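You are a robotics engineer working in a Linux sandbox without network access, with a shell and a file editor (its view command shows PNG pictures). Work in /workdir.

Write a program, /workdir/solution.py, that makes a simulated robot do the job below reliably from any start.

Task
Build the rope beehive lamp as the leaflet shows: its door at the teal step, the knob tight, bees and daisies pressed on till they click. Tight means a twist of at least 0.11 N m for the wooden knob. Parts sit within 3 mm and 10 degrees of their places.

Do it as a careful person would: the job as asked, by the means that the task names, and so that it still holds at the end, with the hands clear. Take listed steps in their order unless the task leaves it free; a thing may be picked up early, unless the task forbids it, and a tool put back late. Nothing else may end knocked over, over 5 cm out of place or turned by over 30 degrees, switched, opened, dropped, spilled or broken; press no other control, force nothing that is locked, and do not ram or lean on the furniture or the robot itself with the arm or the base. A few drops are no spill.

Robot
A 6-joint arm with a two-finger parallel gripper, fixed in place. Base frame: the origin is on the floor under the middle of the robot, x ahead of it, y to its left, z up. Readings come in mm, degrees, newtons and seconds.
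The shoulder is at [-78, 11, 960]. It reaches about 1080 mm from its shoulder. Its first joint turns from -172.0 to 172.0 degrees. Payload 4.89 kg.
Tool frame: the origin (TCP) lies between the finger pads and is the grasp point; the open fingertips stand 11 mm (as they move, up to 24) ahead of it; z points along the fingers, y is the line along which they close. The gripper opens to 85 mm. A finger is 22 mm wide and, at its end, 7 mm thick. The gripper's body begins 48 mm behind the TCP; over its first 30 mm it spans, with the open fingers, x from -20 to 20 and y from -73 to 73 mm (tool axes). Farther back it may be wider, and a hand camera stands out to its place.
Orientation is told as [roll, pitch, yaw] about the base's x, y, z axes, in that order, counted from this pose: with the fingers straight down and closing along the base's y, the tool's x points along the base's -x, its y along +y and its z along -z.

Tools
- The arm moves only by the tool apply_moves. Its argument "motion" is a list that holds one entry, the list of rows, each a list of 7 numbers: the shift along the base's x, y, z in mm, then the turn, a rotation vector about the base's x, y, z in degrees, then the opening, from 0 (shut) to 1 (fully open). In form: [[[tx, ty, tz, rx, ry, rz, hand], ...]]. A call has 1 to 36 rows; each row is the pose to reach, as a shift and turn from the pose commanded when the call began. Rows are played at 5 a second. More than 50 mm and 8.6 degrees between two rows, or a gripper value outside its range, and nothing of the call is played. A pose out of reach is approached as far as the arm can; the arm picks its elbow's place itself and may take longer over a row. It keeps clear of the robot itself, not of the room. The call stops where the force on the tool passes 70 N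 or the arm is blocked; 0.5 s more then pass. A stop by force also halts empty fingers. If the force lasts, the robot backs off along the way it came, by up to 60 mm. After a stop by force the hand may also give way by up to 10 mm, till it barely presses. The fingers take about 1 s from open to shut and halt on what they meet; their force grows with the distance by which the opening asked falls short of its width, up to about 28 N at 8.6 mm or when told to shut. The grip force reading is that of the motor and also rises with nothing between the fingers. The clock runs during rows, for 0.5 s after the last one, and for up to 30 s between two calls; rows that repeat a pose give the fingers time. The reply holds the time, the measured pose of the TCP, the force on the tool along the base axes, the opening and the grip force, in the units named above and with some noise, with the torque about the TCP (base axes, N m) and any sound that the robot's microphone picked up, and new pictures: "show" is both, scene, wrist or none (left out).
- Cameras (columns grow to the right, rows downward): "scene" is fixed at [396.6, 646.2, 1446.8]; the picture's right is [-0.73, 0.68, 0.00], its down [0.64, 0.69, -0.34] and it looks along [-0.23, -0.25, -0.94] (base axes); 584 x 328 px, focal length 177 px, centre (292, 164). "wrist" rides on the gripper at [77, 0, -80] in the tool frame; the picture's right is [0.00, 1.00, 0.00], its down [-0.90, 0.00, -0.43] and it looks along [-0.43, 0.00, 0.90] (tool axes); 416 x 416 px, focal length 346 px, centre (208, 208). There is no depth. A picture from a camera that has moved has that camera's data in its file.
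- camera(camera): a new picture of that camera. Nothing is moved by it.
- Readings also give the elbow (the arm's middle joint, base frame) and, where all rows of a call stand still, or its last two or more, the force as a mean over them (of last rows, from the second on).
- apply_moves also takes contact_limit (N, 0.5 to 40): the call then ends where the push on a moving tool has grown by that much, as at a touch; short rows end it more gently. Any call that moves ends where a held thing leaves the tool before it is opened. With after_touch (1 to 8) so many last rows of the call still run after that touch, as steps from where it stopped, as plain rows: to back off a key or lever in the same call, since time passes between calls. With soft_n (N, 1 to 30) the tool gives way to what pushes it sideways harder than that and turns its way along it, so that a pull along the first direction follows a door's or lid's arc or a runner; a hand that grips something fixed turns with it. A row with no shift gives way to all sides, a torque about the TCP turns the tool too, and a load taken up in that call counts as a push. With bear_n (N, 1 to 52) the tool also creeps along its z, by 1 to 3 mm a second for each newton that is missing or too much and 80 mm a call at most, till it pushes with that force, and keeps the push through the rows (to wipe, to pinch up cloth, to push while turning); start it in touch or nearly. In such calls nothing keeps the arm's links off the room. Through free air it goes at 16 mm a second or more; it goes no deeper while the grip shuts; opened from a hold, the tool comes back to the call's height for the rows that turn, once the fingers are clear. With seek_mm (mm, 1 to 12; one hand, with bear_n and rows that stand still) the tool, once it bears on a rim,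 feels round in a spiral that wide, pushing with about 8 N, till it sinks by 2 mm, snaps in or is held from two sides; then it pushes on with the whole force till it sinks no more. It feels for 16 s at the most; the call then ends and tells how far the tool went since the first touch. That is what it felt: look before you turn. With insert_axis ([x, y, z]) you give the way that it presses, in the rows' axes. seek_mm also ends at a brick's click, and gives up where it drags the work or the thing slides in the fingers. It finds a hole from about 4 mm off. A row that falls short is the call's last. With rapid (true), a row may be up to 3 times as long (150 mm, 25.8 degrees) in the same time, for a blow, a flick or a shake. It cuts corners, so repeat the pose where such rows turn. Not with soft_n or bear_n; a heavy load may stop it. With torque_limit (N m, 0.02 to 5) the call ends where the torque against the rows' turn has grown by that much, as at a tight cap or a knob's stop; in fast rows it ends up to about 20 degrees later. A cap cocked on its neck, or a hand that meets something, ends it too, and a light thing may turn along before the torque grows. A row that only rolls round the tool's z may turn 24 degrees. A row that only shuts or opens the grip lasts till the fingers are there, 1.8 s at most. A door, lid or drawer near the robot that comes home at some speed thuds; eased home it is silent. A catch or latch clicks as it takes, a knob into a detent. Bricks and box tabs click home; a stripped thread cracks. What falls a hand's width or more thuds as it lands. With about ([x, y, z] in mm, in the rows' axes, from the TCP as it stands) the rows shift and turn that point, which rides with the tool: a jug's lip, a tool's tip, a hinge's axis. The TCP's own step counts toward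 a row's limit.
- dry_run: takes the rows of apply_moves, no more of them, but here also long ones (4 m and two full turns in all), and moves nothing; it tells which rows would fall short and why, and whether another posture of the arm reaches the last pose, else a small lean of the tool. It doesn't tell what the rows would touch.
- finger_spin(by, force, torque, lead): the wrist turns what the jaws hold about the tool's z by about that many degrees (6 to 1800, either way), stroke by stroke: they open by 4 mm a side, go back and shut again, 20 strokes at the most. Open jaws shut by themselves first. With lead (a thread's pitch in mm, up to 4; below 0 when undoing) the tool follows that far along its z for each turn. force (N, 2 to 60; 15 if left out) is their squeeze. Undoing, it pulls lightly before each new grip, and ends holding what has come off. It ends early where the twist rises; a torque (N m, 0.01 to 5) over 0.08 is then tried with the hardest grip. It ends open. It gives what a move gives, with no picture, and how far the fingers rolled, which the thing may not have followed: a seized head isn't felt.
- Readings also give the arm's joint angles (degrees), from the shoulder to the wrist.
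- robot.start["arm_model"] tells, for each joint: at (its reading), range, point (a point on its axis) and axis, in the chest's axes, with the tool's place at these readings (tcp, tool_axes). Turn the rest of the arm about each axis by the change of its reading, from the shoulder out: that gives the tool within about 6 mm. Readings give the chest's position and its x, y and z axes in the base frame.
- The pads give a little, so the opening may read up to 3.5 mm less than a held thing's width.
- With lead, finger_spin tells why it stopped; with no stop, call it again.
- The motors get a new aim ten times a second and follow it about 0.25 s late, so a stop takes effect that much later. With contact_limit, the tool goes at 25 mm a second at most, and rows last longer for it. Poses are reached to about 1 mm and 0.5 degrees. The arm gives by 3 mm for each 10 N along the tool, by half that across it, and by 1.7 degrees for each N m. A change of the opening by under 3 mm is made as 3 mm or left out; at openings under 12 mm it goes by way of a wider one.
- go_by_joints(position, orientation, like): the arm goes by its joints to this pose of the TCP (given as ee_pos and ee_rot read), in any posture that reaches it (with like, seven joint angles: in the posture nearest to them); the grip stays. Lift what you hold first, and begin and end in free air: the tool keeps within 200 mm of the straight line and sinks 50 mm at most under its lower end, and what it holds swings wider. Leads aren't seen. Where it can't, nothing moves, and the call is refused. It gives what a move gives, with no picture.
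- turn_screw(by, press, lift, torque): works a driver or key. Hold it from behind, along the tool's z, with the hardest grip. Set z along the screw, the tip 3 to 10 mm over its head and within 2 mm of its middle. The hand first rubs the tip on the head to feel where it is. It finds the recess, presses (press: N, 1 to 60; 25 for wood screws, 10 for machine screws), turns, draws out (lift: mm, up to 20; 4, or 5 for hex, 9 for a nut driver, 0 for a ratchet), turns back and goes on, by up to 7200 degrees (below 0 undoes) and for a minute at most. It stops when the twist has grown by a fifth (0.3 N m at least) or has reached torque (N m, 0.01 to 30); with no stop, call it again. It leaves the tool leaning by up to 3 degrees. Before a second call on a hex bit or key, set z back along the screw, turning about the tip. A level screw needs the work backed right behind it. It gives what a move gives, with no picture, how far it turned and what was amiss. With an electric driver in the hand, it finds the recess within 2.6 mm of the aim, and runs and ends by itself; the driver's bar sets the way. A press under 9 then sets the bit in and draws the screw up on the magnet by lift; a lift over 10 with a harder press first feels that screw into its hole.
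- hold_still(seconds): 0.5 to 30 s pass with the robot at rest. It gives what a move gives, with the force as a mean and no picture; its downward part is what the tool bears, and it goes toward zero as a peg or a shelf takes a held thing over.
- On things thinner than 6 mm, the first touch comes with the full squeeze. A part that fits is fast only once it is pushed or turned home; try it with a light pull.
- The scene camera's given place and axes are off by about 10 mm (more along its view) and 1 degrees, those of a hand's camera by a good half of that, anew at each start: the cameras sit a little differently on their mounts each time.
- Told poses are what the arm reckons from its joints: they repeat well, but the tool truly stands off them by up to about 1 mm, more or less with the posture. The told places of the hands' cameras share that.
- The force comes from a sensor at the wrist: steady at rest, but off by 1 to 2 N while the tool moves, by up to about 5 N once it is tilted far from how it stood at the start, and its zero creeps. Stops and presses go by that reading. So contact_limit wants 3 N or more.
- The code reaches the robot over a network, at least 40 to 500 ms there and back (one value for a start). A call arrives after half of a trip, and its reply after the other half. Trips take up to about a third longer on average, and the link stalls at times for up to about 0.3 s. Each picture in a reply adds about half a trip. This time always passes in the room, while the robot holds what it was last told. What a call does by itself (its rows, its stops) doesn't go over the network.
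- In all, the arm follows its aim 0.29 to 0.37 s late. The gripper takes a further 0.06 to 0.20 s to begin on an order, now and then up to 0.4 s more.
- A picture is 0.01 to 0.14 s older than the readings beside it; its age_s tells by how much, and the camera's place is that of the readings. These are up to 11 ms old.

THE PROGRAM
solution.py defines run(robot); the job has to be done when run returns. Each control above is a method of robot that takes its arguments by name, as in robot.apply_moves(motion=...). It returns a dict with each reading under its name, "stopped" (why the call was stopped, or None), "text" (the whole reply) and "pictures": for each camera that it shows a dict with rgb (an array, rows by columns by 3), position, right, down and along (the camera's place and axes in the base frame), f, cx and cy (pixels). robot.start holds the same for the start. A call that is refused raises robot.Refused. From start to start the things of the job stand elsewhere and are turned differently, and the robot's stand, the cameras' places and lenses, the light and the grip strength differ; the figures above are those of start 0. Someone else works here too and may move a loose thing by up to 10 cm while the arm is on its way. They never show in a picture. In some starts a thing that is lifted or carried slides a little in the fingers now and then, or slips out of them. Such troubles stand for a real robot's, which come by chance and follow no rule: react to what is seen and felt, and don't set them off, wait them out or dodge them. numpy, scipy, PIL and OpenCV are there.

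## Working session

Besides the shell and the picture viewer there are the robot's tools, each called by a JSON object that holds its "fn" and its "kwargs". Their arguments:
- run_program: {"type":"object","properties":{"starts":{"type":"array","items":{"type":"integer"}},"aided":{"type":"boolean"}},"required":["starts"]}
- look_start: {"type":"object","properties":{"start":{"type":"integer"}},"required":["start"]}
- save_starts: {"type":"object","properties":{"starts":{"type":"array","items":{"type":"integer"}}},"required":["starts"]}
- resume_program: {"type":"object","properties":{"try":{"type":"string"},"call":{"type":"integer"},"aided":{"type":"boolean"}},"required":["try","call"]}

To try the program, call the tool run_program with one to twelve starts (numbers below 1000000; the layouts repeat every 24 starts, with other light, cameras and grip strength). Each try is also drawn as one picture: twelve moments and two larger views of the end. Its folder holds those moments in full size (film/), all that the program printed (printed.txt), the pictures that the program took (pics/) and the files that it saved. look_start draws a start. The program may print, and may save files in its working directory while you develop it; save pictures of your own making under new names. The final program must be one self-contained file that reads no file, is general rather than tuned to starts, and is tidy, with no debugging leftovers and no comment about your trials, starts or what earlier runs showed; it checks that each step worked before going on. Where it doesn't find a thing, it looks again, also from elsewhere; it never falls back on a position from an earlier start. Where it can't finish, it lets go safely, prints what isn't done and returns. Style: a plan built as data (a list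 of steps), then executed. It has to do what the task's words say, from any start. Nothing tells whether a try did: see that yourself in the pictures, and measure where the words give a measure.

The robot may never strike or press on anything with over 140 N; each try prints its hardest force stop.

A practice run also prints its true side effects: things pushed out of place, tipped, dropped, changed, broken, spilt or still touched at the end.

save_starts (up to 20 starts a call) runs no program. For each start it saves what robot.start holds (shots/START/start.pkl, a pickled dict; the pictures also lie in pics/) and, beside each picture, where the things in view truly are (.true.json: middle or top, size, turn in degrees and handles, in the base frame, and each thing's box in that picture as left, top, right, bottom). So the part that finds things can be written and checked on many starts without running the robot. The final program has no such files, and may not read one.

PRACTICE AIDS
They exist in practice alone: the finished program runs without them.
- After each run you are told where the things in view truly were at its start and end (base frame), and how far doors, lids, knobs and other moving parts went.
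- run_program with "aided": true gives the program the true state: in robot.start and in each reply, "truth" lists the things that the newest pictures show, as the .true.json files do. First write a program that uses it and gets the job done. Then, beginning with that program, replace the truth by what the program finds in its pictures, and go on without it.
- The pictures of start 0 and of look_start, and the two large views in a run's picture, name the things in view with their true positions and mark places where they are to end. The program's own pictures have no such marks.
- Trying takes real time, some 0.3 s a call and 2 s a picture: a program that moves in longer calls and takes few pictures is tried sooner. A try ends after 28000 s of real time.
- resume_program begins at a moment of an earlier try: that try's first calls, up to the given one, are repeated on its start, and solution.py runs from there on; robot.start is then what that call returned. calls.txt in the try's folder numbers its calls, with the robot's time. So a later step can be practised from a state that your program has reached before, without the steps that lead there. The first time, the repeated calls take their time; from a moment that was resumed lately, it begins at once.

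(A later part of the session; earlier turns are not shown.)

```bash
cd /workdir; cat src/d_arm.py; sed -n 1,330p src/e_job.py
```

```text
# ---------------------------------------------------------------- the arm

FULL_OPENING = 85.0
PALM_DEPTH = 48.0
INNER_RADIUS = ((50, 330), (330, 440))      # heights of the wrist over the shoulder, and how near it may come there


class Arm:
    """Moves the tool and remembers the last readings."""

    def __init__(self, robot):
        self.robot = robot
        self.grip = 1.0
        self.sounds = ""
        self.dropped = False
        self.note(robot.start)
        self.aim = self.tool
        self.mount = inv(self.tool) @ camera_of(robot.start["pictures"]["wrist"])
        model = robot.start["arm_model"]
        points, axes = np.array(model["point"]), np.array(model["axis"])
        tcp, along = np.array(model["tcp"]), np.array(model["tool_axes"])[2]
        self.shoulder = np.array(robot.start["chest position"]) + points[0]
        self.hand_length = (tcp - points[5]) @ along
        self.wrist_length = abs((tcp - points[5]) @ axes[5])
        self.offset = abs((tcp - points[0]) @ axes[1])
        self.span = sum(np.linalg.norm(np.cross(points[b] - points[a], axes[1])) for a, b in ((1, 3), (3, 4)))
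        self.roll_limit = model["range"][6][1] - 4

    def note(self, reply):
        self.reply = reply
        self.tool = pose(reply["ee_pos"]) @ pose(turn=Rotation.from_euler(
            "xyz", reply["ee_rot"], degrees=True).as_rotvec(degrees=True)) @ hand((0, 0, 0), 0)
        self.opening = reply["opening"]
        self.force = np.array(reply.get("mean force", reply["contact_force"]))
        self.sounds += "".join(line for line in reply["text"].splitlines() if line.startswith("heard"))
        return reply

    def call(self, control, **arguments):
        try:
            return getattr(self.robot, control)(**arguments)
        except self.robot.Refused as refusal:
            raise Trouble(f"the robot refused a call: {refusal}") from refusal

    def wrist(self, tool):
        return tool[:3, 3] - self.hand_length * tool[:3, 2]

    def posture(self, tool):
        """The first joint's angle, the last joint's angle and the stretch left in the arm at a pose."""
        wrist = self.wrist(tool) - self.shoulder
        swing = bearing(wrist) - np.degrees(np.arcsin(min(1, self.offset / np.hypot(*wrist[:2]))))
        outward = np.cross(tool[:3, 2], towards(swing + 90))
        outward /= np.linalg.norm(outward)
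        wrist = wrist - self.wrist_length * outward
        roll = np.degrees(np.arctan2(tool[:3, 1] @ outward, -tool[:3, 0] @ outward))
        return swing, roll, self.span - np.hypot(wrist @ towards(swing), wrist[2])

    def crowding(self, tool):
        """How much too near the robot a pose is for the elbow to keep clear of the body."""
        wrist = self.wrist(tool) - self.shoulder
        return max(0.0, np.interp(wrist[2], *INNER_RADIUS) - np.hypot(*wrist[:2]))

    def reaches(self, tool, margin=10.0):
        _, roll, stretch = self.posture(tool)
        return stretch > margin and abs(roll) < self.roll_limit and not self.crowding(tool)

    def within_reach(self, tool, margin=10.0):
        """The pose itself, or the nearest one that is neither too near the robot nor too far from it."""
        outward = towards(bearing(self.wrist(tool) - self.shoulder))
        tool = pose(self.crowding(tool) * outward) @ tool
        for _ in range(200):
            if self.posture(tool)[2] > margin:
                break
            tool = pose(-2 * outward) @ tool
        return tool

    def way(self, start, goal, pace):
        """Poses along the straight line as far as it is in reach, turning the way that the last joint allows."""
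        (swing_0, roll_0, _), (swing_1, roll_1, _) = self.posture(start), self.posture(goal)
        spin = wrap(swing_1 - swing_0) - (roll_1 - roll_0)
        rest = turn_of(flat((0, 0, 0), -spin) @ goal @ inv(start))
        shift = goal[:3, 3] - start[:3, 3]
        nearest = apart(np.linspace(self.wrist(start), self.wrist(goal)), self.shoulder).min()
        pace *= min(1, nearest / INNER_RADIUS[1][1]) ** 2
        count = int(np.ceil(max(np.linalg.norm(shift) / pace, (abs(spin) + np.linalg.norm(rest)) / 8, 1)))
        poses = []
        for share in np.arange(1, count + 1) / count:
            step = flat((0, 0, 0), spin * share) @ pose(turn=rest * share) @ start
            step[:3, 3] = start[:3, 3] + shift * share
            poses.append(self.within_reach(step, 3))
        return poses

    def play(self, poses, **options):
        """Plays these poses as the rows of one call, and keeps track of the commanded pose."""
        rows = [[*(step[:3, 3] - self.aim[:3, 3]), *turn_of(step @ inv(self.aim)), self.grip]
                for step in poses]
        stopped = self.note(self.call("apply_moves", motion=[np.array(rows).tolist()], **options))["stopped"]
        self.aim = self.tool if stopped or "bear_n" in options else poses[-1]
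        if stopped and "left the tool" in stopped:
            self.dropped = True
            raise Trouble("the part slipped out of the fingers")
        return stopped

    def move(self, *goals, pace=45.0):
        """Goes through free air by way of these poses and comes to rest at the last."""
        poses = []
        for goal in goals:
            poses += self.way(poses[-1] if poses else self.aim, goal, pace)
        while poses:
            count = 30
            while count > 1 and max(np.linalg.norm(turn_of(step @ inv(self.aim))) for step in poses[:count]) > 165:
                count -= 1
            rows, poses = poses[:count], poses[count:]
            stopped = self.play(rows if poses else rows + rows[-1:] * 2)
            if stopped:
                raise Trouble(f"a move was stopped: {stopped}")
        # The joints have some play, so a reading corrects the reckoned command only in part.
        miss = inv(self.aim) @ self.tool
        if np.linalg.norm(miss[:3, 3]) > 5:
            self.aim = self.tool
            raise Trouble("a move fell short")
        self.aim = self.aim @ pose(0.3 * miss[:3, 3], 0.3 * turn_of(miss))

    def feel(self, goal, limit=4.0, pace=2.0):
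        """Goes slowly to a pose; tells whether a touch ended the move."""
        poses = self.way(self.aim, goal, pace)
        while poses:
            rows, poses = poses[:33], poses[33:]
            if self.play(rows if poses else rows + rows[-1:] * 2, contact_limit=limit):
                return True
        return False

    def set_opening(self, opening):
        self.grip = float(np.clip(opening / FULL_OPENING, 0, 1))
        self.play([self.aim] * 3)

    def spin(self, **options):
        """Turns what the fingers hold; they end open."""
        reply = self.note(self.call("finger_spin", **options))
        self.aim, self.grip = self.tool, self.opening / FULL_OPENING
        return reply

    def twist(self):
        """The torque about the upright axis, as a mean of readings at rest."""
        return np.mean([self.note(self.call("hold_still", seconds=0.5))["wrist_torque"][2] for _ in range(3)])

    def look(self, camera="wrist"):
        picture = self.call("camera", camera=camera)["pictures"][camera]
        return View(picture, self.tool, self.mount, self.opening) if camera == "wrist" else View(picture)

    def hand_points(self, opening):
        """Points on the undersides of the fingers, the gripper's body and the camera, in the tool's frame."""
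        span = 60 + 13 * opening / FULL_OPENING
        blocks = [*finger_blocks(opening),
                  ((-20, -span, -78), (20, span, -PALM_DEPTH)),
                  ((-40, -45, -150), (40, 45, -88)),
                  (self.mount[:3, 3] - (26, 28, 40), self.mount[:3, 3] + (26, 28, 12))]
        return np.array([(x, y, high[2]) for low, high in blocks
                         for x in np.linspace(low[0], high[0], int((high[0] - low[0]) / 8) + 2)
                         for y in np.linspace(low[1], high[1], int((high[1] - low[1]) / 8) + 2)])


def beside(points, pillars):
    """The level distances from points to upright cylinders, given as (x, y, radius, top)."""
    return apart(points[..., None, :], pillars) - pillars[:, 2]


def clearance(points, pillars):
    return np.maximum(beside(points, pillars), points[:, 2:] - pillars[:, 3]).min()


def lift_needed(points, pillars, margin):
    """How far these points must rise to pass over the cylinders."""
    return np.where(beside(points, pillars) < margin, pillars[:, 3] + margin - points[:, 2:], -np.inf).max()


# ---------------------------------------------------------------- knowing the table

TRAVEL_HEIGHT = 215.0       # of the TCP over the table, clear of the finished lamp
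SURVEY_HEIGHT = 300.0
SURVEY = [(230, 0), (230, 240), (60, 210), (40, -210), (230, -240), (60, -420), (230, -460), (230, 460), (60, 420),
          (360, 200), (360, -200), (60, 0), (-120, 280), (-120, -280)]    # from the base: nearer, and to the left
# Tool poses for the calibration: turn, lean, and the TCP's place from the base (ahead, left, up).
FAR_LOOKS = [(0, 0, -110, 90, 230), (0, 0, -110, -90, 230), (-50, 22, -170, 0, 190), (-100, 0, -20, 0, 220),
             (25, 22, -150, 0, 190), (80, 0, -60, 0, 220)]
NEAR_LOOKS = [(70, 0, -60, 0, 110), (-70, 0, -60, 0, 110)]


def body_of(kind):
    """Points on a cylinder round the part."""
    return turned([(kind.radius, 0), (kind.radius, kind.height)])


def pillar_of(kind, frame):
    """The upright cylinder round a standing part, as (x, y, radius, top)."""
    return (*frame[:2, 3], kind.radius, frame[2, 3] + kind.height)


def middle_of(part):
    return carry(part.frame, FIGURES[part.kind].middle)


class Lookout:
    """Keeps track of the base and the loose parts, and takes the hand camera to them."""

    def __init__(self, robot):
        self.arm = Arm(robot)
        self.base = None
        self.table = None       # its height
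        self.ground = None      # the edges of the patch of it on which things were found
        self.loose = []
        self.done = []

    def outward(self, place):
        """The direction from the robot to a place."""
        return bearing(place - self.arm.shoulder)

    def past_base(self, places):
        """How much farther from the robot places are than the base, behind which the leaflet stands."""
        return apart(places, self.arm.shoulder) - apart(self.base[:3, 3], self.arm.shoulder)

    def off_ground(self, places):
        """How far places lie outside the known patch of the table."""
        return (places[:, :2] @ self.ground[:, :2].T + self.ground[:, 2]).max(1)

    def on_ground(self, places):
        """Those places that lie on the known patch of the table and this side of the leaflet."""
        return places[np.maximum(self.off_ground(places), self.past_base(places)) < 0]

    def seat(self, step):
        return self.base @ pose(step.seat)

    def fitted_pillars(self):
        """The parts that have been fitted, as upright cylinders."""
        return [pillar_of(step.kind, self.seat(step)) for step in self.done]

    def lamp_pillars(self, post=True):
        """The lamp as it stands, as upright cylinders."""
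        tops = [((0, 0, 0), BASE_RADIUS), *[((x, y, z + PIN_HEIGHT), 4) for x, y, z in STEMS]]
        tops += [((0, 0, STUD_HEIGHT), 8.5)] if post else []
        return [np.insert(carry(self.base, top), 2, radius) for top, radius in tops] + self.fitted_pillars()

    def pillars(self, without=None, post=True):
        """The things on the table as upright cylinders."""
        return np.array(self.lamp_pillars(post)
                        + [pillar_of(part.kind, part.frame) for part in self.loose if part is not without])

    def fine_pillars(self, place):
        """The table, the lamp, and the tops of the loose parts near a place as many thin cylinders."""
        tops = [carry(part.frame, FIGURES[part.kind].points[FIGURES[part.kind].normals[:, 2] > 0][::9])
                for part in self.loose if apart(part.frame[:3, 3], place) < 140 + part.kind.radius]
        return np.array([(0, 0, np.inf, self.table - 6), *self.lamp_pillars(),
                         *[(x, y, 2, z + 1) for top in tops for x, y, z in top]])

    def overhead(self, tool, height=TRAVEL_HEIGHT):
        return self.arm.within_reach(raised(tool, self.table + height - tool[2, 3]))

    def travel(self, tool, height=TRAVEL_HEIGHT):
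        """Takes the hand up and across to above this pose."""
        here = self.arm.aim
        rise = [self.overhead(here)] if here[2, 3] < self.table + TRAVEL_HEIGHT - 5 else []
        self.arm.move(*rise, self.overhead(tool, height))

    def hover(self, place):
        self.travel(hand(place, self.outward(place)))

    def open_up(self):
        """Raises the hand and takes the fingers out of the camera's way."""
        self.travel(self.arm.aim)
        self.arm.set_opening(FULL_OPENING)

    def viewpoint(self, target, heading, distance):
        """The tool pose that puts a point in the middle of the hand camera's picture."""
        return self.arm.within_reach(hand(target, heading) @ pose(-carry(self.arm.mount, (0, 0, distance))))

    def fly(self, tool):
        """Goes to a high pose, rising first and sinking last."""
        level = max(self.arm.aim[2, 3], tool[2, 3] + 80)
        self.arm.move(*[self.arm.within_reach(raised(end, level - end[2, 3])) for end in (self.arm.aim, tool)], tool)

    def seek_base(self):
        """Finds the base in any picture, swinging the arm round if need be, and confirms it from above."""
        arm = self.arm
        home = arm.aim
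        for swing in (0, 30, -30, -60, 60, 90, -90):
            about = pose(arm.shoulder, (0, 0, swing)) @ pose(-arm.shoulder)
            if abs(arm.posture(home)[0] + swing) > 165:
                continue
            arm.move(home)
            arm.move(about @ home)
            for camera in ("scene", "wrist"):
                view = arm.look(camera)
                guess = find_base(view, np.arange(400, min(view.camera[2, 3], home[2, 3]) - 100, 20))
                if guess is None or arm.posture(hand(guess[:3, 3], 0))[2] < -50:
                    continue
                self.fly(self.viewpoint(guess[:3, 3], self.outward(guess[:3, 3]), 380))
                base = find_base(arm.look(), guess[2, 3] + np.arange(-60, 61, 10))
                if base is not None:
                    return base
                self.fly(home)
        raise Trouble("the base is not to be seen")

    def measure_base(self):
        """Looks at the base from several sides to calibrate the hand camera and fix the table's height."""
        arm = self.arm
        for _ in range(3):
            base, mount, views = self.seek_base(), arm.mount, []
            ahead = self.outward(base[:3, 3])
            for looks in (FAR_LOOKS, NEAR_LOOKS):
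                for turn, lean, *place in looks:
                    tool = arm.within_reach(flat(base[:3, 3], ahead + turn) @ hand(place, 0, lean))
                    arm.move(*[raised(end, 60) for end in (arm.aim, tool) if end[2, 3] < base[2, 3] + 150], tool)
                    views.append(arm.look())
                mount, base, miss = calibrate(views, mount, base)
                _say('calib', (inv(arm.mount) @ mount)[:3, 3], turn_of(inv(arm.mount) @ mount), base[:3, 3], yaw_of(base), miss)
                if miss > 0.9:
                    break
            else:
                arm.mount, self.base, self.table = mount, base, base[2, 3] - BASE_HEIGHT
                _note(mount=mount, table=self.table)
                return
        raise Trouble("the views of the base do not agree")

    def track_base(self, view, guess):
        """Brings the base's pose up to date from a picture; tells whether it stands about as guessed."""
        seats = [step.seat[:2] for step in self.done]
        outlines = BASE_OUTLINES + [outline for outline, centre in zip(SOCKET_OUTLINES + PEG_OUTLINES, SOCKETS + PEGS)
                                    if centre not in seats]
        for step in self.done:
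            view.hide(carry(guess @ pose(step.seat), body_of(step.kind)))
        base, share = max((fit(view, outlines, guess @ flat((0, 0, 0), turn), reaches=(12, 8, 5, 3, 2))
                           for turn in (0, -5, 5)), key=lambda result: result[1])
        change = inv(self.base) @ base
        _say('  base', change[:3, 3], '%.2f' % yaw_of(change), '%.2f' % share)
        found = share > (0.5 if np.linalg.norm(change[:3, 3]) < 2 and abs(yaw_of(change)) < 2 else 0.68)
        if found:
            self.base = flat(base[:3, 3], yaw_of(base))
            _note(base=self.base)
        return found

    def refind_base(self):
        """Looks for the base from above, after it may have been moved."""
        middle = self.base[:3, 3]
        for turn, distance in ((0, 380), (-50, 400), (50, 400)):
            self.travel(self.viewpoint(middle, self.outward(middle) + turn, distance), distance - 80)
            view = self.arm.look()
            _say('  refind')
            guesses = (find_base(view, [middle[2]]), self.base)
            if any(self.track_base(view, guess) for guess in guesses if guess is not None):
                return
        raise Trouble("the base is not to be seen")

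    def look_past(self, pillars):
        """A picture from the hand camera, with these things masked."""
        view = self.arm.look()
        for x, y, radius, top in pillars:
            view.hide(turned([(radius, self.table), (radius, top)], (x, y)))
        return view

    def scan(self):
        """Brings the list of loose parts up to date from a picture; gives those that it shows."""
        view = self.look_past(self.lamp_pillars())
        seen = []
        for part in sorted(find_parts(view, self.table), key=lambda part: -part.merit):
            rivals = [other for other in self.loose if other.kind is not part.kind and other.merit > part.merit]
            if all(gap(part.frame, other.frame) > 14 for other in seen + rivals):
                seen.append(part)
        missed = [part for part in self.loose if all(gap(part.frame, other.frame) > 14 for other in seen)]
        self.loose = seen + [part for part in missed if gap(part.frame, view.camera) > 200
                             or not view.sees(view.project(carry(part.frame, body_of(part.kind))), 15).all()
                             or any(gap(part.frame, other.frame) < other.kind.radius - part.kind.radius / 2
                                    for other in seen if other.kind is not part.kind)]
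        _say('  scan', ' '.join('%s %.2f' % (p.kind.name.split()[0], p.merit) for p in seen), '| lost', [p.kind.name for p in missed if p not in self.loose])
        return seen

    def survey_poses(self):
        distance = apart(self.base[:3, 3], self.arm.shoulder)
        for back, side in SURVEY:
            heading = self.outward(self.base[:3, 3]) + np.degrees(side / distance)
            yield hand(self.arm.shoulder + (distance - back) * towards(heading), heading)

    def survey(self, wanted):
        """Looks over the table till all these kinds of parts are listed."""
        self.open_up()
        for tool in self.survey_poses():
            self.travel(tool, SURVEY_HEIGHT)
            self.scan()
            listed = [part.kind for part in self.loose]
            if all(listed.count(kind) >= wanted.count(kind) for kind in wanted):
                return

    def take_stock(self, wanted):
        self.measure_base()
        self.survey(wanted)
        places = [*carry(self.base, circle(BASE_RADIUS)), *[part.frame[:3, 3] for part in self.loose]]
        self.ground = ConvexHull(np.array(places)[:, :2]).equations
        _note(ground=self.ground)

    def unlisted(self, places, tried=()):
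        """Those places at which no listed part stands, and which have not been tried."""
        for place in [part.frame[:3, 3] for part in self.loose] + list(tried):
            places = places[apart(places, place) > 16]
        return places

    def examine(self, kind, place):
        """Looks from three sides for a part that lies anyhow near a place. Gives it, or None."""
        past_lamp = 0.9 * (apart(place, self.base[:3, 3]) < 200) * towards(bearing(self.base[:3, 3] - place))
        heading = bearing(towards(self.outward(place)) + past_lamp)
        views = []
        for turn in (0, 50, -50):
            tool = self.viewpoint(place, heading + turn, 330 if self.past_base(place) < 70 else 420)
            self.travel(tool, tool[2, 3] - self.table)
            views.append(bleach_base(self.arm.look(), self.base))
        part = FIGURES[kind].locate(views, self.unlisted(grid(place, 42, 3)))
        points = carry(part.frame, FIGURES[kind].points)
        on_base = apart(points, self.base[:3, 3]) < BASE_RADIUS - 12
        sunk = (np.where(on_base, self.base[2, 3] - SOCKET_DEPTH, self.table) - points[:, 2]).max()
        part.frame = raised(part.frame, max(sunk + 0.5, 0))
        _say('examine', kind.name, place, '->', part.frame[:3, 3], 'tilt %.0f yaw %.0f sunk %.1f merit %.2f' % (tilt_of(part.frame), yaw_of(part.frame), sunk, part.merit))
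        _note(part=(kind.name, part.frame))
        others = self.loose + [Part(step.kind, self.seat(step)) for step in self.done]
        known = any(np.linalg.norm(middle_of(other) - middle_of(part)) < 11 for other in others)
        borne = sunk < 6 and (sunk > -22 or gap(part.frame, self.base) < BASE_RADIUS)
        return part if part.merit > (0.45 if kind.family == "coil" else 0.62) and borne and not known else None

    def hunt(self, kind, near):
        """Looks for a part that is not on the list, first round a place and then all over the table."""
        coil, tried = kind.family == "coil", []
        self.open_up()
        for tool in (self.viewpoint(near, self.outward(near), 420), *self.survey_poses()):
            self.travel(tool, SURVEY_HEIGHT)
            view = bleach_base(self.look_past([] if coil else self.fitted_pillars()), self.base)
            places = self.unlisted(busy_places(view, self.table, 6 if coil else 3), tried)
            places = places[(self.off_ground(places) < np.where(self.past_base(places) < 100, 150, 30))
                            | (apart(places, near) < 125)]
            if not len(places):
                continue
            scores = FIGURES[kind].search(view, places)[0] + 0.1 * (apart(places, near) < 100)
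            _say('  hunt', [(places[i].round().tolist(), round(float(scores[i]), 2)) for i in peaks(places, scores, 0.3, 30, 4)])
            for index in peaks(places, scores, 0.48 if coil else 0.58, 30, 2):
                tried.append(places[index])
                part = self.examine(kind, places[index])
                if part:
                    return part
        return None


# ---------------------------------------------------------------- handling parts

CARRY_HEIGHT = 20.0
LEAN_RANGE = (-58.0, 15.0)  # near the table; the hand camera limits the second
ANY_WAY = np.arange(0, 360, 15.0)
# Where a tipped part is gripped: the height over its underside, and its width there.
GIRTHS = {LIGHT: (10, 28), KNOB: (11, 28), DAISY: (1.5, 37), BEE: (6, 32), TOP: (8, 57), NARROW: (8, 77)}


@dataclass
class Grip:
    """A part in the fingers."""
    kind: Kind
    frame: np.ndarray           # in the tool's frame
    gape: float
    seen: np.ndarray = None     # its pose in the tool's frame by the last picture alone


@dataclass
class Way:
    """A way to grip a part that lies badly."""
    tool: np.ndarray
    widths: tuple               # that the pads may meet, the least first
    gape: float
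    drawback: float


def grasp_of(kind, heading, lean):
    """The tool's pose in the frame of the part that it grips."""
    return hand((0, 0, kind.tips + 5), heading, lean) @ pose((0, 0, 5 - tip_reach(kind.width)))


def grasp_headings(kind):
    return ANY_WAY if kind in (LIGHT, DAISY, KNOB, TOP) else (0.0, 180.0)


def rope_grasps(kind):
    """Tool poses in a coil's frame that pinch its rope, clear of the spokes and the door."""
    for side in ANY_WAY if kind.radius > 45 else ():
        if abs(wrap(side, 180)) > 40 and (kind is not DOOR or abs(wrap(side + 90)) > 38):
            spot = (kind.radius - ROPE_RADIUS) * towards(side) + (0, 0, ROPE_RADIUS)
            for turn in (90, -90):
                for lean in (0, 8, 16):
                    yield pose(spot, -lean * towards(side - 90)) @ hand((0, 0, 0), side + turn) @ pose((0, 0, -19.5))
                for lean in (20, 32):
                    yield hand(spot, side + turn, lean) @ pose((0, 0, -22))


def tipped_grasps(part):
    """Tool poses that pinch a tipped part along the axis about which it has to be turned."""
    height, width = GIRTHS[part.kind]
    middle = carry(part.frame, (0, 0, height))
    room = middle[2] - FIGURES[part.kind].lowest(part.frame) - 1
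    for angle in (0, 180) if part.kind is BEE else range(0, 360, 10):
        axis = part.frame[:3, :3] @ towards(angle)
        slope = np.degrees(np.arcsin(axis[2]))
        for lean in (-15, 0, 8, 15) if abs(slope) < (30 if part.kind is BEE else 10) else ():
            tool = flat(middle, bearing(axis) - 90) @ pose(turn=(slope, 0, 0)) @ hand((0, 0, 0), 0, lean)
            depth = min(8, (room - 11 * abs(tool[2, 0])) / abs(tool[2, 2]))
```

```bash
cd /workdir; sed -n 330,860p src/e_job.py
```

```text
            depth = min(8, (room - 11 * abs(tool[2, 0])) / abs(tool[2, 2]))
            yield tool @ pose((0, 0, depth - tip_reach(width)))


def nook_grasps(part):
    """Tool poses that pinch a small part from any side, each with the width that it meets at first."""
    points = carry(part.frame, FIGURES[part.kind].points) - middle_of(part)
    for heading in ANY_WAY:
        across = points @ towards(heading + 90)
        middle = middle_of(part) + towards(heading + 90) * (across.max() + across.min()) / 2
        for lean in (0, 15, -12, -24, -36):
            tool = hand(middle, heading, lean) @ pose((-5 * np.sign(lean), 0, 0))
            depth = min(4, (-points[:, 2].min() - 2 - 6 * abs(tool[2, 0])) / abs(tool[2, 2]))
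            yield tool @ pose((0, 0, depth - tip_reach(np.ptp(across)))), np.ptp(across) + 1


def righting_lean(frame):
    """The tool's lean at which a part, with this pose in the tool's frame, stands upright."""
    return wrap(np.degrees(np.arctan2(-frame[0, 2], -frame[2, 2])) + 20) - 20


def ways_to_lift(part):
    """The grasps for a part that lies anyhow."""
    kind = part.kind
    for heading in grasp_headings(kind):
        for lean in (0, 8, -8, 16):
            yield Way(part.frame @ grasp_of(kind, heading, lean), (kind.width,), kind.gape, abs(lean))
    for grasp in rope_grasps(kind):
        yield Way(part.frame @ grasp, (2 * ROPE_RADIUS,), 30, 220 - tilt_of(grasp))
    for tool in tipped_grasps(part) if kind in GIRTHS and tilt_of(part.frame) > 25 else ():
        width, lean = GIRTHS[kind][1], righting_lean(inv(tool) @ part.frame)
        yield Way(tool, (width,), min(width + 12, FULL_OPENING), 20 + 0.5 * abs(lean - np.clip(lean, *LEAN_RANGE)))
    for tool, width in nook_grasps(part) if kind.family != "coil" else ():
        yield Way(tool, (min(kind.width, kind.height), width), width + 7, 130)


def alike(a, b):
    """Whether two tool poses are much the same."""
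    return gap(a, b) < 12 and np.linalg.norm(turn_of(a @ inv(b))) < 20


def landing_of(held):
    """The tool's pose that sets the held part down at the origin as near upright as can be, and its lean."""
    if tilt_of(held.frame) > 145:
        return inv(held.frame), 0.0
    lean = float(np.clip(righting_lean(held.frame), *LEAN_RANGE))
    points = carry(hand((0, 0, 0), 0, lean) @ held.frame, FIGURES[held.kind].points)
    return hand(-np.r_[points.mean(0)[:2], points[:, 2].min()], 0, lean), lean


class Handler(Lookout):
    """Takes parts, carries them, and sets right those that lie badly."""

    def __init__(self, robot):
        super().__init__(robot)
        self.held = None
        self.failed = []        # grasps that did not work
        self.lead = None        # where the part that is wanted was last seen, till the fingers have it

    def cost(self, tool, points, pillars):
        """How awkward a pose is: out of reach, close to things, or with the camera towards the leaflet."""
        if not (self.arm.reaches(tool) and self.arm.reaches(raised(tool, 45))):
            return np.inf
        room = clearance(carry(tool, points), pillars)
        leaflet = self.base[:3, 3] + 220 * towards(self.outward(self.base[:3, 3]))
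        distance = apart((tool @ self.arm.mount)[:3, 3], leaflet)
        return max(0, 8 - room) ** 2 + 0.02 * max(0, 500 - distance) + 0.01 * abs(self.arm.posture(tool)[1])

    def close_on(self, tool, name, widths, squeeze):
        """Feels its way down to a grasp and shuts the fingers."""
        arm = self.arm
        if arm.feel(tool, 5, 4):
            _say('  touch', (inv(tool) @ arm.tool)[:3, 3], arm.force)
            if np.linalg.norm((arm.tool - tool)[:3, 3]) > 2.5:
                raise Trouble(f"the fingers met something beside the {name}")
            arm.move(arm.aim @ pose((0, 0, -1)))
        arm.set_opening(squeeze)
        arm.dropped = False
        _say('  grip', arm.opening, arm.reply['finger_force'])
        if not max(widths[0] - 4, squeeze + 0.7) < arm.opening < widths[-1] + 4:
            raise Trouble(f"the fingers missed the {name}")

    def let_go(self):
        self.arm.set_opening(min(self.held.gape, self.arm.opening + 10))
        self.held = None

    def detour(self, start, goal, pillars):
        """A place to pass through, so that the held part goes round other things rather than over them."""
        middle = (start + goal) / 2
        places = np.vstack([middle, self.on_ground(grid(middle, 200, 20))])
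        costs = 0
        for end in (start, goal):
            paths = end + np.linspace(0, 1, 25)[:, None, None] * (places - end)
            crossed = (beside(paths, pillars) < self.held.kind.radius + 12).sum(-1)
            costs += apart(places, end) * (1 + 4 * crossed.mean(0))
        return places[costs.argmin()]

    def route(self, start, via, goal):
        """Poses by way of a place; the hand has finished turning by the time it comes over the base."""
        places = np.vstack([np.linspace(a, b, int(apart(a, b) / 20) + 1, endpoint=False)
                            for a, b in ((start[:3, 3], via), (via, goal[:3, 3]))])
        outside = (apart(places, self.base[:3, 3]) > BASE_RADIUS).sum() or len(places)
        turning, route = self.arm.way(start, goal, 2), [start]
        for count, place in enumerate(places[1:], 1):
            tool = turning[int(min(count / outside, 1) * (len(turning) - 1))]
            tool = flat((0, 0, 0), self.outward(place) - self.outward(tool[:3, 3])) @ tool
            tool[:3, 3] = place
            route += self.arm.way(route[-1], tool, 30)
        return route + self.arm.way(route[-1], goal, 30)

    def carry_to(self, goal):
        """Carries the held part to a pose, no higher than the things on the way call for."""
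        arm, start, pillars = self.arm, self.arm.aim, self.pillars()
        route = self.route(start, self.detour(start[:3, 3], goal[:3, 3], pillars), goal)
        points = np.vstack([arm.hand_points(arm.opening), carry(self.held.frame, body_of(self.held.kind))])
        margin = np.clip(clearance(carry(goal, points), pillars) - 2, 6, 12)
        pillars = np.vstack([pillars, (0, 0, np.inf, self.table + CARRY_HEIGHT - margin)])
        levels = np.array([tool[2, 3] + lift_needed(carry(tool, points), pillars, margin) for tool in route])
        levels[[0, -1]] = np.maximum(levels[[0, -1]], (start[2, 3], goal[2, 3]))
        rows = np.arange(len(route))
        levels = (levels - 20 * np.maximum(abs(rows - rows[:, None]) - 1, 0)).max(1)
        _say('  carry', start[:3, 3], goal[:3, 3], '%.0f' % margin, (levels - self.table).round().astype(int).tolist())
        arm.move(*[arm.within_reach(raised(tool, level - tool[2, 3]), 3) for tool, level in zip(route, levels)], goal)

    def put_down(self):
        """Sets the held part down on a free spot; gives the spot."""
        arm, pillars = self.arm, self.pillars()
        landing, lean = landing_of(self.held)
        spots = self.on_ground(grid(np.r_[self.base[:2, 3], self.table], 600, 15))
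        merits = (np.minimum(beside(spots, pillars).min(1) - self.held.kind.radius, 35)
                  - 0.03 * apart(spots, arm.aim[:3, 3]))
        points = arm.hand_points(self.held.gape)
        choices = []
        for index in peaks(spots, merits, -np.inf, 30, 10):
            for yaw in ANY_WAY:
                tool = flat(spots[index], yaw) @ landing
                cost = self.cost(tool, points, pillars) - 3 * merits[index]
                cost += 0.02 * np.linalg.norm(turn_of(tool @ inv(arm.aim)))
                if lean < -20:
                    # A leaning hand keeps its wrist to one side, away from the lamp, the leaflet and the table.
                    wrist = arm.wrist(tool)
                    cost += 100 * abs(tool[:3, 2] @ towards(self.outward(wrist))) + 1000 * (self.past_base(wrist) > 0)
                    cost += 5 * max(0, 230 - apart(wrist, self.base[:3, 3]))
                choices.append((cost, tool, spots[index]))
        cost, tool, spot = min(choices, key=lambda choice: choice[0])
        _say('put', spot, 'cost %.0f lean %.0f room %.0f' % (cost, lean, beside(spot, pillars).min() - self.held.kind.radius))
        erect = raised(tool, 25) @ pose(turn=(0, lean, 0))
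        self.carry_to(raised(erect, 15 * (lean != 0)))
        arm.move(raised(tool, 20))
        arm.feel(raised(tool, -8), 3.5, 2)
        _say('  down', (arm.tool - tool)[:3, 3], arm.force, arm.reply['joint angles'])
        arm.move(raised(arm.aim, 1))
        self.let_go()
        arm.move(arm.aim @ pose((0, 0, -35)), raised(erect, 50))
        return spot

    def relocate(self, part):
        """Takes a part however it lies and sets it on a free spot, upright or nearer to that. Gives the spot."""
        arm, kind = self.arm, part.kind
        self.loose, self.lead = [other for other in self.loose if other is not part], middle_of(part)
        pillars = self.fine_pillars(part.frame[:3, 3])
        ways = [way for way in ways_to_lift(part) if tilt_of(way.tool) > 135]
        costs = [self.cost(way.tool, arm.hand_points(way.gape), pillars) + way.drawback - 0.5 * tilt_of(way.tool)
                 + 150 * sum(alike(way.tool, tool) for tool in self.failed) for way in ways]
        if not ways or min(costs) == np.inf:
            raise Trouble(f"the {kind.name} is out of reach")
        way = ways[np.argmin(costs)]
        _say('relocate', kind.name, 'cost %.0f' % (min(costs) + 90), way.widths, way.drawback, 'room %.1f' % clearance(carry(way.tool, arm.hand_points(way.gape)), pillars), way.tool[:3, 3], way.tool[:3, 2])
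        self.failed.append(way.tool)
        self.travel(way.tool @ pose((0, 0, -40)))
        arm.set_opening(way.gape)
        if arm.feel(way.tool @ pose((0, 0, -40)), 5, 5):
            raise Trouble("the hand met something on its way down")
        self.close_on(way.tool, kind.name, way.widths, way.widths[0] - (2.5 if kind is LIGHT else 4.5))
        if arm.feel(raised(arm.aim, 6), 6, 2):
            raise Trouble(f"the {kind.name} is caught")
        self.failed.pop()
        self.held, self.lead = Grip(kind, inv(way.tool) @ part.frame, way.gape), None
        return self.put_down()

    def retrieve(self, kind, near):
        """Finds a part that went astray near a place, and sees to it that it stands on the table."""
        self.loose = [part for part in self.loose if part.kind is not kind or apart(part.frame[:3, 3], near) > 25]
        for _ in range(5):
            self.lead = np.r_[near[:2], self.table]
            part = self.hunt(kind, self.lead)
            if part is None:
                return
            heights = carry(part.frame, circle(kind.radius))[:, 2] - self.table
            if tilt_of(part.frame) < 20 and heights.mean() < 4 and heights.max() < 8:
                return self.loose.append(Part(kind, flat(np.r_[part.frame[:2, 3], self.table], yaw_of(part.frame))))
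            near = self.relocate(part)
        raise Trouble(f"the {kind.name} does not stand up")


# ---------------------------------------------------------------- building the lamp

SEARCH = [(0, 0), (1.3, 0), (-1.3, 0), (0, 1.3), (0, -1.3), (2.6, 0), (-2.6, 0), (4, 0), (-4, 0)]     # tool x, y
CRAMPED = 90.0              # the cost of a grasp beyond which the part is first moved to a free spot
ATTEMPTS = 5


def entry_of(step):
    """How far over its seat a part first meets the socket, pin or post."""
    if step.seat[:2] == (0, 0):
        return STUD_HEIGHT - step.seat[2]
    return SOCKET_DEPTH if step.kind is LIGHT else PIN_HEIGHT


def slide_of(step):
    """How far over its seat a coil must be let go, because the post would meet the gripper's palm."""
    if step.kind.family != "coil":
        return 0.0
    return max(0.0, STUD_HEIGHT + 3 - PALM_DEPTH - grasp_of(step.kind, 0, 0)[2, 3] - step.seat[2])


def ways_to_fit(step):
    """The ways to hold a step's part: (lean, heading in its frame, headings allowed in the base's frame)."""
    kind = step.kind
    if kind is LIGHT:
        inward = bearing(-np.array(step.seat))
        return [(10, heading, inward + np.arange(-30, 31, 10)) for heading in ANY_WAY]
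    if kind is KNOB:
        return [(0, heading, ANY_WAY) for heading in ANY_WAY]
    return [(lean, heading, heading + np.arange(kind.symmetry) * 360 / kind.symmetry)
            for heading in grasp_headings(kind) for lean in (0, 8, -8)]


class Builder(Handler):
    """Carries out the plan's steps."""

    def choose_grasp(self, step, part):
        """The cheapest way to grip a part and fit it: (its cost, cost of the grip alone, grasp, heading)."""
        kind = step.kind
        round_table, round_lamp = self.pillars(part), self.pillars(post=step.seat[:2] != (0, 0))
        open_hand, shut_hand = self.arm.hand_points(kind.gape), self.arm.hand_points(kind.width + 8)
        seat = raised(self.seat(step), slide_of(step))
        best, fitting = (np.inf, np.inf, None, None), {}
        for lean, heading, choices in ways_to_fit(step):
            grasp = grasp_of(kind, heading, lean)
            taking = self.cost(part.frame @ grasp, open_hand, round_table) + abs(lean)
            for choice in choices if taking < best[0] else ():
                key = (lean, round(choice) % 360)
                if key not in fitting:
                    outward = bearing(step.seat) - choice if any(step.seat[:2]) else 180
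                    fitting[key] = (self.cost(seat @ grasp_of(kind, choice, lean), shut_hand, round_lamp)
                                    + 0.1 * abs(wrap(outward - 180)))
                if taking + fitting[key] < best[0]:
                    best = (taking + fitting[key], taking, grasp, choice)
        return best

    def confirm(self, part):
        """Finds a part afresh from two sides, which tells it from its picture in the leaflet. Gives it, or None."""
        place, sightings = part.frame[:3, 3], []
        for heading in self.outward(place) + np.array([35, -35, 0]):
            self.travel(hand(place - 45 * towards(heading), heading), SURVEY_HEIGHT)
            for other in self.scan():
                if other.kind is part.kind and gap(other.frame, part.frame) < 25:
                    _say('  confirm', ['%.1f' % gap(other.frame, earlier.frame) for earlier in sightings])
                    if any(gap(other.frame, earlier.frame) < 4 for earlier in sightings):
                        return other
                    sightings.append(other)
        return None

    def spot(self, step):
        """Finds the handiest loose part for this step."""
        for _ in range(6):
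            if all(part.kind is not step.kind for part in self.loose):
                self.survey([step.kind])
            parts = [part for part in self.loose if part.kind is step.kind]
            if not parts:
                break
            part = min(parts, key=lambda part: self.choose_grasp(step, part)[0]
                       + 0.02 * gap(part.frame, self.seat(step)))
            self.lead, confirmed = part.frame[:3, 3], self.confirm(part)
            if confirmed:
                return confirmed
            self.loose = [other for other in self.loose if other is not part]
        raise Trouble(f"no {step.kind.name} is to be seen")

    def take(self, step):
        """Finds a part for this step and grips it."""
        kind, arm = step.kind, self.arm
        part = self.spot(step)
        _, cost, grasp, heading = self.choose_grasp(step, part)
        if cost > CRAMPED:
            self.retrieve(kind, self.relocate(part))
            part = self.spot(step)
            _, cost, grasp, heading = self.choose_grasp(step, part)
        if grasp is None:
            raise Trouble(f"the {kind.name} is out of reach")
        _say('take', step.name, part.frame[:3, 3], '%.0f' % yaw_of(part.frame), 'cost %.1f' % cost, 'lean %.0f' % (180 - tilt_of(grasp)), heading)
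        self.travel(part.frame @ grasp)
        arm.set_opening(kind.gape)
        arm.move(raised(part.frame @ grasp, kind.height + 10))
        frame, share = fit(arm.look(), OUTLINES[kind.family], part.frame)
        _say('  refit', (inv(part.frame) @ frame)[:3, 3], '%.2f' % yaw_of(inv(part.frame) @ frame), '%.2f' % share)
        if share < 0.55:
            raise Trouble(f"the {kind.name} is not where it was")
        part.frame = flat(frame[:3, 3], yaw_of(frame if kind.symmetry else part.frame))
        self.close_on(part.frame @ grasp, kind.name, (kind.width,), kind.squeeze)
        view = arm.look()
        centred = pose(-arm.tool[:3, 1] * (inv(arm.tool) @ part.frame)[1, 3]) @ part.frame
        frame, share = fit(view, close_outlines(kind), centred, (1, 0.5, 0.01, 0.01, 0.01, 10), (5, 3, 2))
        _say('  gripped', (inv(arm.tool) @ part.frame)[:3, 3], (inv(arm.tool) @ frame)[:3, 3], '%.2f' % yaw_of(inv(part.frame) @ frame), '%.2f' % share)
        if share < 0.3:
            raise Trouble(f"the fingers missed the {kind.name}")
        self.loose.remove(part)
        frame = flat(frame[:3, 3], yaw_of(frame if kind.symmetry else part.frame))
        spare = heading - yaw_of(grasp @ inv(hand((0, 0, 0), 0)))
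        self.held = Grip(kind, inv(arm.tool) @ frame @ flat((0, 0, 0), -spare), kind.gape)
        self.held.seen, self.lead = self.in_hand(view)[0], None

    def over_seat(self, step, height, offset=(0, 0)):
        """The tool pose that puts the held part this high over its seat."""
        return pose((*offset, height)) @ self.seat(step) @ inv(self.held.frame)

    def height_over_seat(self, step):
        return (inv(self.seat(step)) @ self.arm.tool @ self.held.frame)[2, 3]

    def in_hand(self, view):
        """The held part's pose in the tool's frame by this picture, and the share that confirms it."""
        held = self.held
        before = held.frame if held.seen is None else held.seen
        slack = (5, 5, 5, 5, 5, 8 if held.kind.symmetry else 0.01)
        frame, share = fit(view, close_outlines(held.kind), view.tool @ before, slack, (12, 8, 5, 3, 2, 2))
        return inv(view.tool) @ frame, share

    def sight(self):
        """Measures the held part and the base in one picture; tells whether the base is where expected."""
        held, kind, view = self.held, self.held.kind, self.arm.look()
        seen, share = self.in_hand(view)
        slide = seen @ inv(held.seen)
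        _say('  held', (seen - held.seen)[:3, 3], turn_of(slide), '%.2f' % share, self.arm.opening)
        _note(held=held.frame, seen=held.seen, kind=kind.name)
        if share < 0.45:
            raise Trouble(f"the {kind.name} has shifted in the fingers")
        now, before = (view.project(carry(view.tool @ frame, (0, 0, kind.height / 2))) for frame in (seen, held.seen))
        _say('    shift %.1f px' % apart(now, before))
        tipped = kind.family == "coil" and tilt_of(slide) > 1.5
        if tipped or apart(now, before) > 2.5 or np.linalg.norm(turn_of(slide)) > 5:
            held.frame, held.seen = slide @ held.frame, seen
        frame = view.tool @ held.frame
        if kind.family == "coil":
            rope = turned([(ROPE_RADIUS + 2, 2), (ROPE_RADIUS + 2, 14)], (kind.radius - ROPE_RADIUS, 0))
            for angle in ANY_WAY:
                view.hide(carry(frame @ flat((0, 0, 0), angle), rope))
            for half in ((kind.radius, 6), (12, 12)):
                view.hide(carry(frame, np.vstack([oblong(*half, z) for z in (0, COIL_HEIGHT)])))
        else:
            view.hide(carry(frame, body_of(kind)))
        return self.track_base(view, self.base)

    def line_up(self, step):
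        """Brings the held part over its seat, following the base if that has been moved."""
        for _ in range(3):
            self.carry_to(self.over_seat(step, entry_of(step) + 12))
            if self.sight():
                return
            self.refind_base()
        raise Trouble("the base is not where it was")

    def touch_down(self, step, offset=(0, 0)):
        """Lowers the held part till it bears on something, after a miss from the top again. Gives its height."""
        arm, entry, floor = self.arm, entry_of(step), slide_of(step)
        offset = arm.aim[:2, :2] @ offset
        if self.height_over_seat(step) < entry + 8:
            arm.move(raised(arm.aim, entry + 12 - self.height_over_seat(step)), pace=10)
            self.line_up(step)
        arm.move(self.over_seat(step, entry + 3, offset))
        if entry - floor < 25 or not arm.feel(self.over_seat(step, floor + 5, offset), 5, 3):
            arm.feel(self.over_seat(step, floor or -2.5, offset), 4, 1)
        if floor + 2.8 < self.height_over_seat(step) < entry - 16:
            # A coil that is a little aslant binds on the post.
            arm.feel(raised(arm.aim, floor - self.height_over_seat(step)), 14, 2)
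        _say('  lower', offset, (inv(self.seat(step)) @ arm.tool @ self.held.frame)[:3, 3], arm.force)
        return self.height_over_seat(step)

    def set_in(self, step):
        """Lowers a part into its socket or down the post, feeling for the way in."""
        for offset in SEARCH:
            if self.touch_down(step, offset) < slide_of(step) + 2.8:
                return self.let_go()
        raise Trouble(f"the {step.kind.name} does not go onto its seat")

    def press_on(self, step):
        """Finds the pin with the part's hole and presses till it clicks."""
        arm = self.arm
        arm.set_opening(0)
        arm.sounds = ""
        for _ in range(3):
            if self.touch_down(step) > 2.5:
                arm.play([arm.aim] * 5, bear_n=14, seek_mm=3.5)
                _say('  seek', (inv(self.seat(step)) @ arm.tool @ self.held.frame)[:3, 3], arm.force, arm.sounds)
            for _ in range(8):
                if "snap" in arm.sounds or not -3 < self.height_over_seat(step) < 4.5:
                    break
                arm.play([raised(arm.aim, -1.5)] * 3)
                _say('  press', '%.2f' % self.height_over_seat(step), arm.force, arm.sounds)
            if "snap" in arm.sounds:
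                return self.let_go()
        raise Trouble(f"the {step.kind.name} does not click")

    def screw_on(self, step):
        """Starts the knob on its thread, runs it down and tightens it."""
        arm = self.arm
        arm.set_opening(0)
        for offset in SEARCH:
            if self.touch_down(step, offset) < entry_of(step) + 1.5:
                arm.play([arm.aim @ pose(turn=(0, 0, angle)) for angle in (0, 0, 5, 10, 15, 20)], bear_n=5)
                self.held.frame = self.held.frame @ flat((0, 0, 0), 20)
                if arm.feel(raised(arm.aim, 5), 3.5, 1):
                    break
        else:
            raise Trouble("the knob does not catch on its thread")
        _knob = self.held.frame
        self.held = None
        for _ in range(8):
            stopped = arm.spin(by=900, lead=THREAD_PITCH, torque=0.05, force=20)["stopped"]
            _say('  spin', (inv(self.base) @ arm.tool @ _knob)[:3, 3], stopped)
            if stopped and self.tighten():
                return
        raise Trouble("the knob does not come tight")

    def tighten(self):
        """Turns the knob on in small steps; tells whether the twist rose well past the one called for."""
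        arm = self.arm
        arm.move(arm.aim @ pose(turn=(0, 0, -40)))
        zero = arm.twist()
        arm.set_opening(0)
        tight = False
        for stroke in range(24):
            arm.play([raised(arm.aim, -2.5 if stroke == 12 else 0) @ pose(turn=(0, 0, 3))] * 3)
            _say('  twist', arm.reply['wrist_torque'][2], zero, arm.force)
            tight = arm.reply["wrist_torque"][2] - zero > 1.5 * KNOB_TORQUE and arm.twist() - zero > 1.4 * KNOB_TORQUE
            if tight:
                break
        arm.set_opening(KNOB.gape)
        return tight

    def sits(self, step, frame):
        """Whether a part with this pose is in the step's seat."""
        miss = inv(self.seat(step)) @ frame
        turn = wrap(yaw_of(miss), 360 / step.kind.symmetry) if step.kind.symmetry else 0
        return np.hypot(*miss[:2, 3]) < 3 and -6 < miss[2, 3] < 3 and max(tilt_of(miss), abs(turn)) < 10

    def look_at_seat(self, step):
        """Finds the step's part in or over its seat, by a picture from here or else by closer study; or gives None."""
        view, seat, top = self.arm.look(), self.seat(step), step.seat[2] + step.kind.height + 3
        if step.kind.family == "coil" and top < POST_HEIGHT:
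            view.hide(carry(self.base, np.vstack([oblong(5, 5, z) for z in (top, POST_HEIGHT)])))
        frame, share = fit(view, OUTLINES[step.kind.family], seat, (0.5, 0.5, 10, 1, 1, 10))
        _say('  inspect', (inv(self.seat(step)) @ frame)[:3, 3], turn_of(inv(self.seat(step)) @ frame), '%.2f' % share)
        if share > 0.5 and self.sits(step, frame):
            return Part(step.kind, frame)
        self.refind_base()
        parts = [self.examine(step.kind, raised(self.seat(step), height)[:3, 3])
                 for height in np.arange(0, entry_of(step) + 20, 80)]
        return max(filter(None, parts), key=lambda part: part.merit, default=None)

    def inspect(self, step):
        """Draws the hand away and checks that the part sits in its place."""
        arm, kind = self.arm, step.kind
        arm.move(raised(arm.aim, max(kind.height, entry_of(step) - slide_of(step)) + 12))
        part = self.look_at_seat(step)
        if part is None or not self.sits(step, part.frame):
            self.hover(self.seat(step)[:3, 3])
            raise Trouble(f"the {kind.name} is not in its seat")

    def withdraw(self):
        """Sets down what the fingers still hold and raises the hand; gives the place where the part should be."""
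        arm = self.arm
        place = arm.tool[:3, 3] if self.lead is None else self.lead
        try:
            if self.held is not None and not arm.dropped:
                place = self.put_down()
        finally:
            self.held = None
            arm.set_opening(max(arm.opening + 9, 26))
            arm.move(arm.aim @ pose((0, 0, -25)), self.overhead(arm.aim))
        return place

    def recover(self, step):
        """Finds the step's part again after trouble; tells whether it has come to its seat nevertheless."""
        place = self.withdraw()
        self.refind_base()
        seat = self.seat(step)[:3, 3]
        if apart(place, seat) < 25:
            self.hover(seat)
            part = self.look_at_seat(step)
            if part and step.action == "set_in" and self.sits(step, part.frame):
                return True
            if part and part.frame[2, 3] > seat[2] - 4:
                place = self.relocate(part)
        self.retrieve(step.kind, place)
        return False

    def complete(self, step):
        """Performs a step; after trouble it retrieves the part and begins anew."""
        for attempt in range(ATTEMPTS):
            try:
                if not (attempt and self.recover(step)):
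                    self.take(step)
                    self.line_up(step)
                    getattr(self, step.action)(step)
                    self.inspect(step)
                return self.done.append(step)
            except Trouble as trouble:
                _say('TROUBLE', step.name, trouble)
                print(f"{step.name}: {trouble}")
        raise Trouble(f"the {step.name} could not be fitted")


def run(robot):
    builder = Builder(robot)
    try:
        builder.take_stock([step.kind for step in PLAN])
        for step in PLAN:
            builder.complete(step)
        builder.travel(next(builder.survey_poses()), SURVEY_HEIGHT)
        print("The lamp is built.")
    except Trouble as trouble:
        print(f"Stopped: {trouble}. Not done:", ", ".join(step.name for step in PLAN if step not in builder.done))
        if builder.table is not None:
            with suppress(Trouble):
                builder.withdraw()
```

```bash
cd /workdir; cat dev/tr.py; cat dev/d2.py; cat dev/rec.py; python3 dev/tr.py 032_start24 'SPOIL bee' 40 bee 2>&1 | cut -c1-260 | tail -70
```

```text
import sys; sys.path.insert(0,'/workdir/dev')
from lib import *
L=pickle.load(open(rundir(sys.argv[1])+'/log.pkl','rb')); seen=[]; on=False; n_=0
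for i,(n,k,r) in enumerate(L):
    if n=='say' and sys.argv[2] in r: on=True
    if n=='camera':
        for t in r.get('truth') or []:
            if any(w in t['name'] for w in sys.argv[4:]) and t['centre'] not in seen:
                seen.append(t['centre'])
                if on: print('      TRUE',i,t['name'][-8:],t['centre'],t['tilt'],t['yaw'])
    if on and n=='say' and r.split()[0] not in('refind','scan','base','twist','spin','press','shift','refit','grip','hunt','carry','confirm','gripped','held'):
        print(r[:150]); n_+=1
        if n_>=int(sys.argv[3]): break
# random drill: a few parts are let go somewhere on their normal way
ATTEMPTS = 5
def run(robot):
    rng = np.random.default_rng(int(np.asarray(robot.start['pictures']['scene']['rgb'], np.int64).sum()))
    for i in rng.choice(len(PLAN), 4, replace=False):
        _todo[PLAN[i].name] = [("path", round(rng.uniform(0.15, 1.0), 2), tuple(np.r_[rng.uniform(-9, 9, 2), 0].round().tolist()))]
    _plain_run(robot)
# ---- development only: recorder
import pickle as _pk
_LOG = []; _IMS = []
def _slim(r):
    r = dict(r)
    if r.get('pictures'):
        r['pictures'] = {c: dict(p, rgb=(_IMS.append(np.asarray(p['rgb'], np.uint8)), len(_IMS) - 1)[1]) for c, p in r['pictures'].items()}
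    return r
class _Rec:
    def __init__(s, r):
        s._r = r; s.start = r.start; s.Refused = r.Refused; _LOG.append(('start', {}, _slim(r.start)))
    def __getattr__(s, n):
        def f(**k):
            r = getattr(s._r, n)(**k); _LOG.append((n, k, _slim(r))); return r
        return f
def _say(*a):
    _LOG.append(('say', {}, ' '.join(str(x) for x in a)))
def _note(**k):
    _LOG.append(('note', {}, k))
_run = run
def run(robot):
    np.set_printoptions(precision=2, suppress=True, linewidth=160)
    try:
        _run(_Rec(robot))
    finally:
        _pk.dump(_LOG, open('log.pkl', 'wb'))
        for i in range(0, len(_IMS), 60):
            _pk.dump(_IMS[i:i + 60], open('ims_%02d.pkl' % (i // 60), 'wb'))
SPOIL bee on the tall stem ('path', 0.95, (3.0, 0.0, 0.0))
   drop from [66.67 57.23 88.73]
TROUBLE bee on the tall stem spoiled on purpose
      TRUE 859 esin bee [364.0, 768.0, 809.0] 0 -45.0
      TRUE 859 esin bee [508.0, 809.0, 747.0] 180 118.0
  inspect [-0.41 -0.05  0.42] [ 0.08 -0.36  5.57] 0.23
examine bee [518.85 708.41 841.78] -> [483.04 723.79 782.18] tilt 99 yaw 114 sunk -4.0 merit 0.33
TROUBLE bee on the tall stem no bee is to be seen
  inspect [-0.43 -0.07  3.89] [ 0.25 -0.49  7.05] 0.22
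examine bee [518.52 707.94 841.78] -> [480.37 732.13 787.08] tilt 87 yaw 106 sunk -10.7 merit 0.31
TROUBLE bee on the tall stem no bee is to be seen
  inspect [-0.33  0.    2.78] [-0.14 -0.25  8.76] 0.20
examine bee [518.99 708.07 841.78] -> [481.23 728.6  786.46] tilt 89 yaw -83 sunk -11.1 merit 0.33
TROUBLE bee on the tall stem no bee is to be seen
  inspect [-0.16 -0.11 -2.88] [ 0.22 -0.15 -2.23] 0.21
examine bee [518.75 708.39 841.78] -> [480.6  735.03 784.22] tilt 79 yaw -82 sunk -8.6 merit 0.33
TROUBLE bee on the tall stem no bee is to be seen
```

```bash
cd /workdir; ls runs/032_start24 runs/032_start26; grep -n "SPOIL\|TROUBLE\|Stopped" runs/032_start26/printed.txt | cut -c1-220; sed -n 1,5p runs/032_start26/calls.txt
```

```text
runs/032_start24:
calls.txt
film
film.png
ims_00.pkl
ims_01.pkl
ims_02.pkl
ims_03.pkl
ims_04.pkl
log.pkl
pics
printed.txt
solution.py

runs/032_start26:
calls.txt
film
film.png
ims_00.pkl
ims_01.pkl
log.pkl
pics
printed.txt
solution.py
8:Stopped: the front tea light could not be fitted. Not done: front tea light, left daisy, right daisy, door coil (layer 1), door coil (layer 2), wide coil (layer 3), broad coil (layer 4), middle coil (layer 5), narrow c
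1 1.4 s apply_moves
2 2.9 s apply_moves
3 3.1 s camera
4 7.0 s apply_moves
5 7.2 s camera
```

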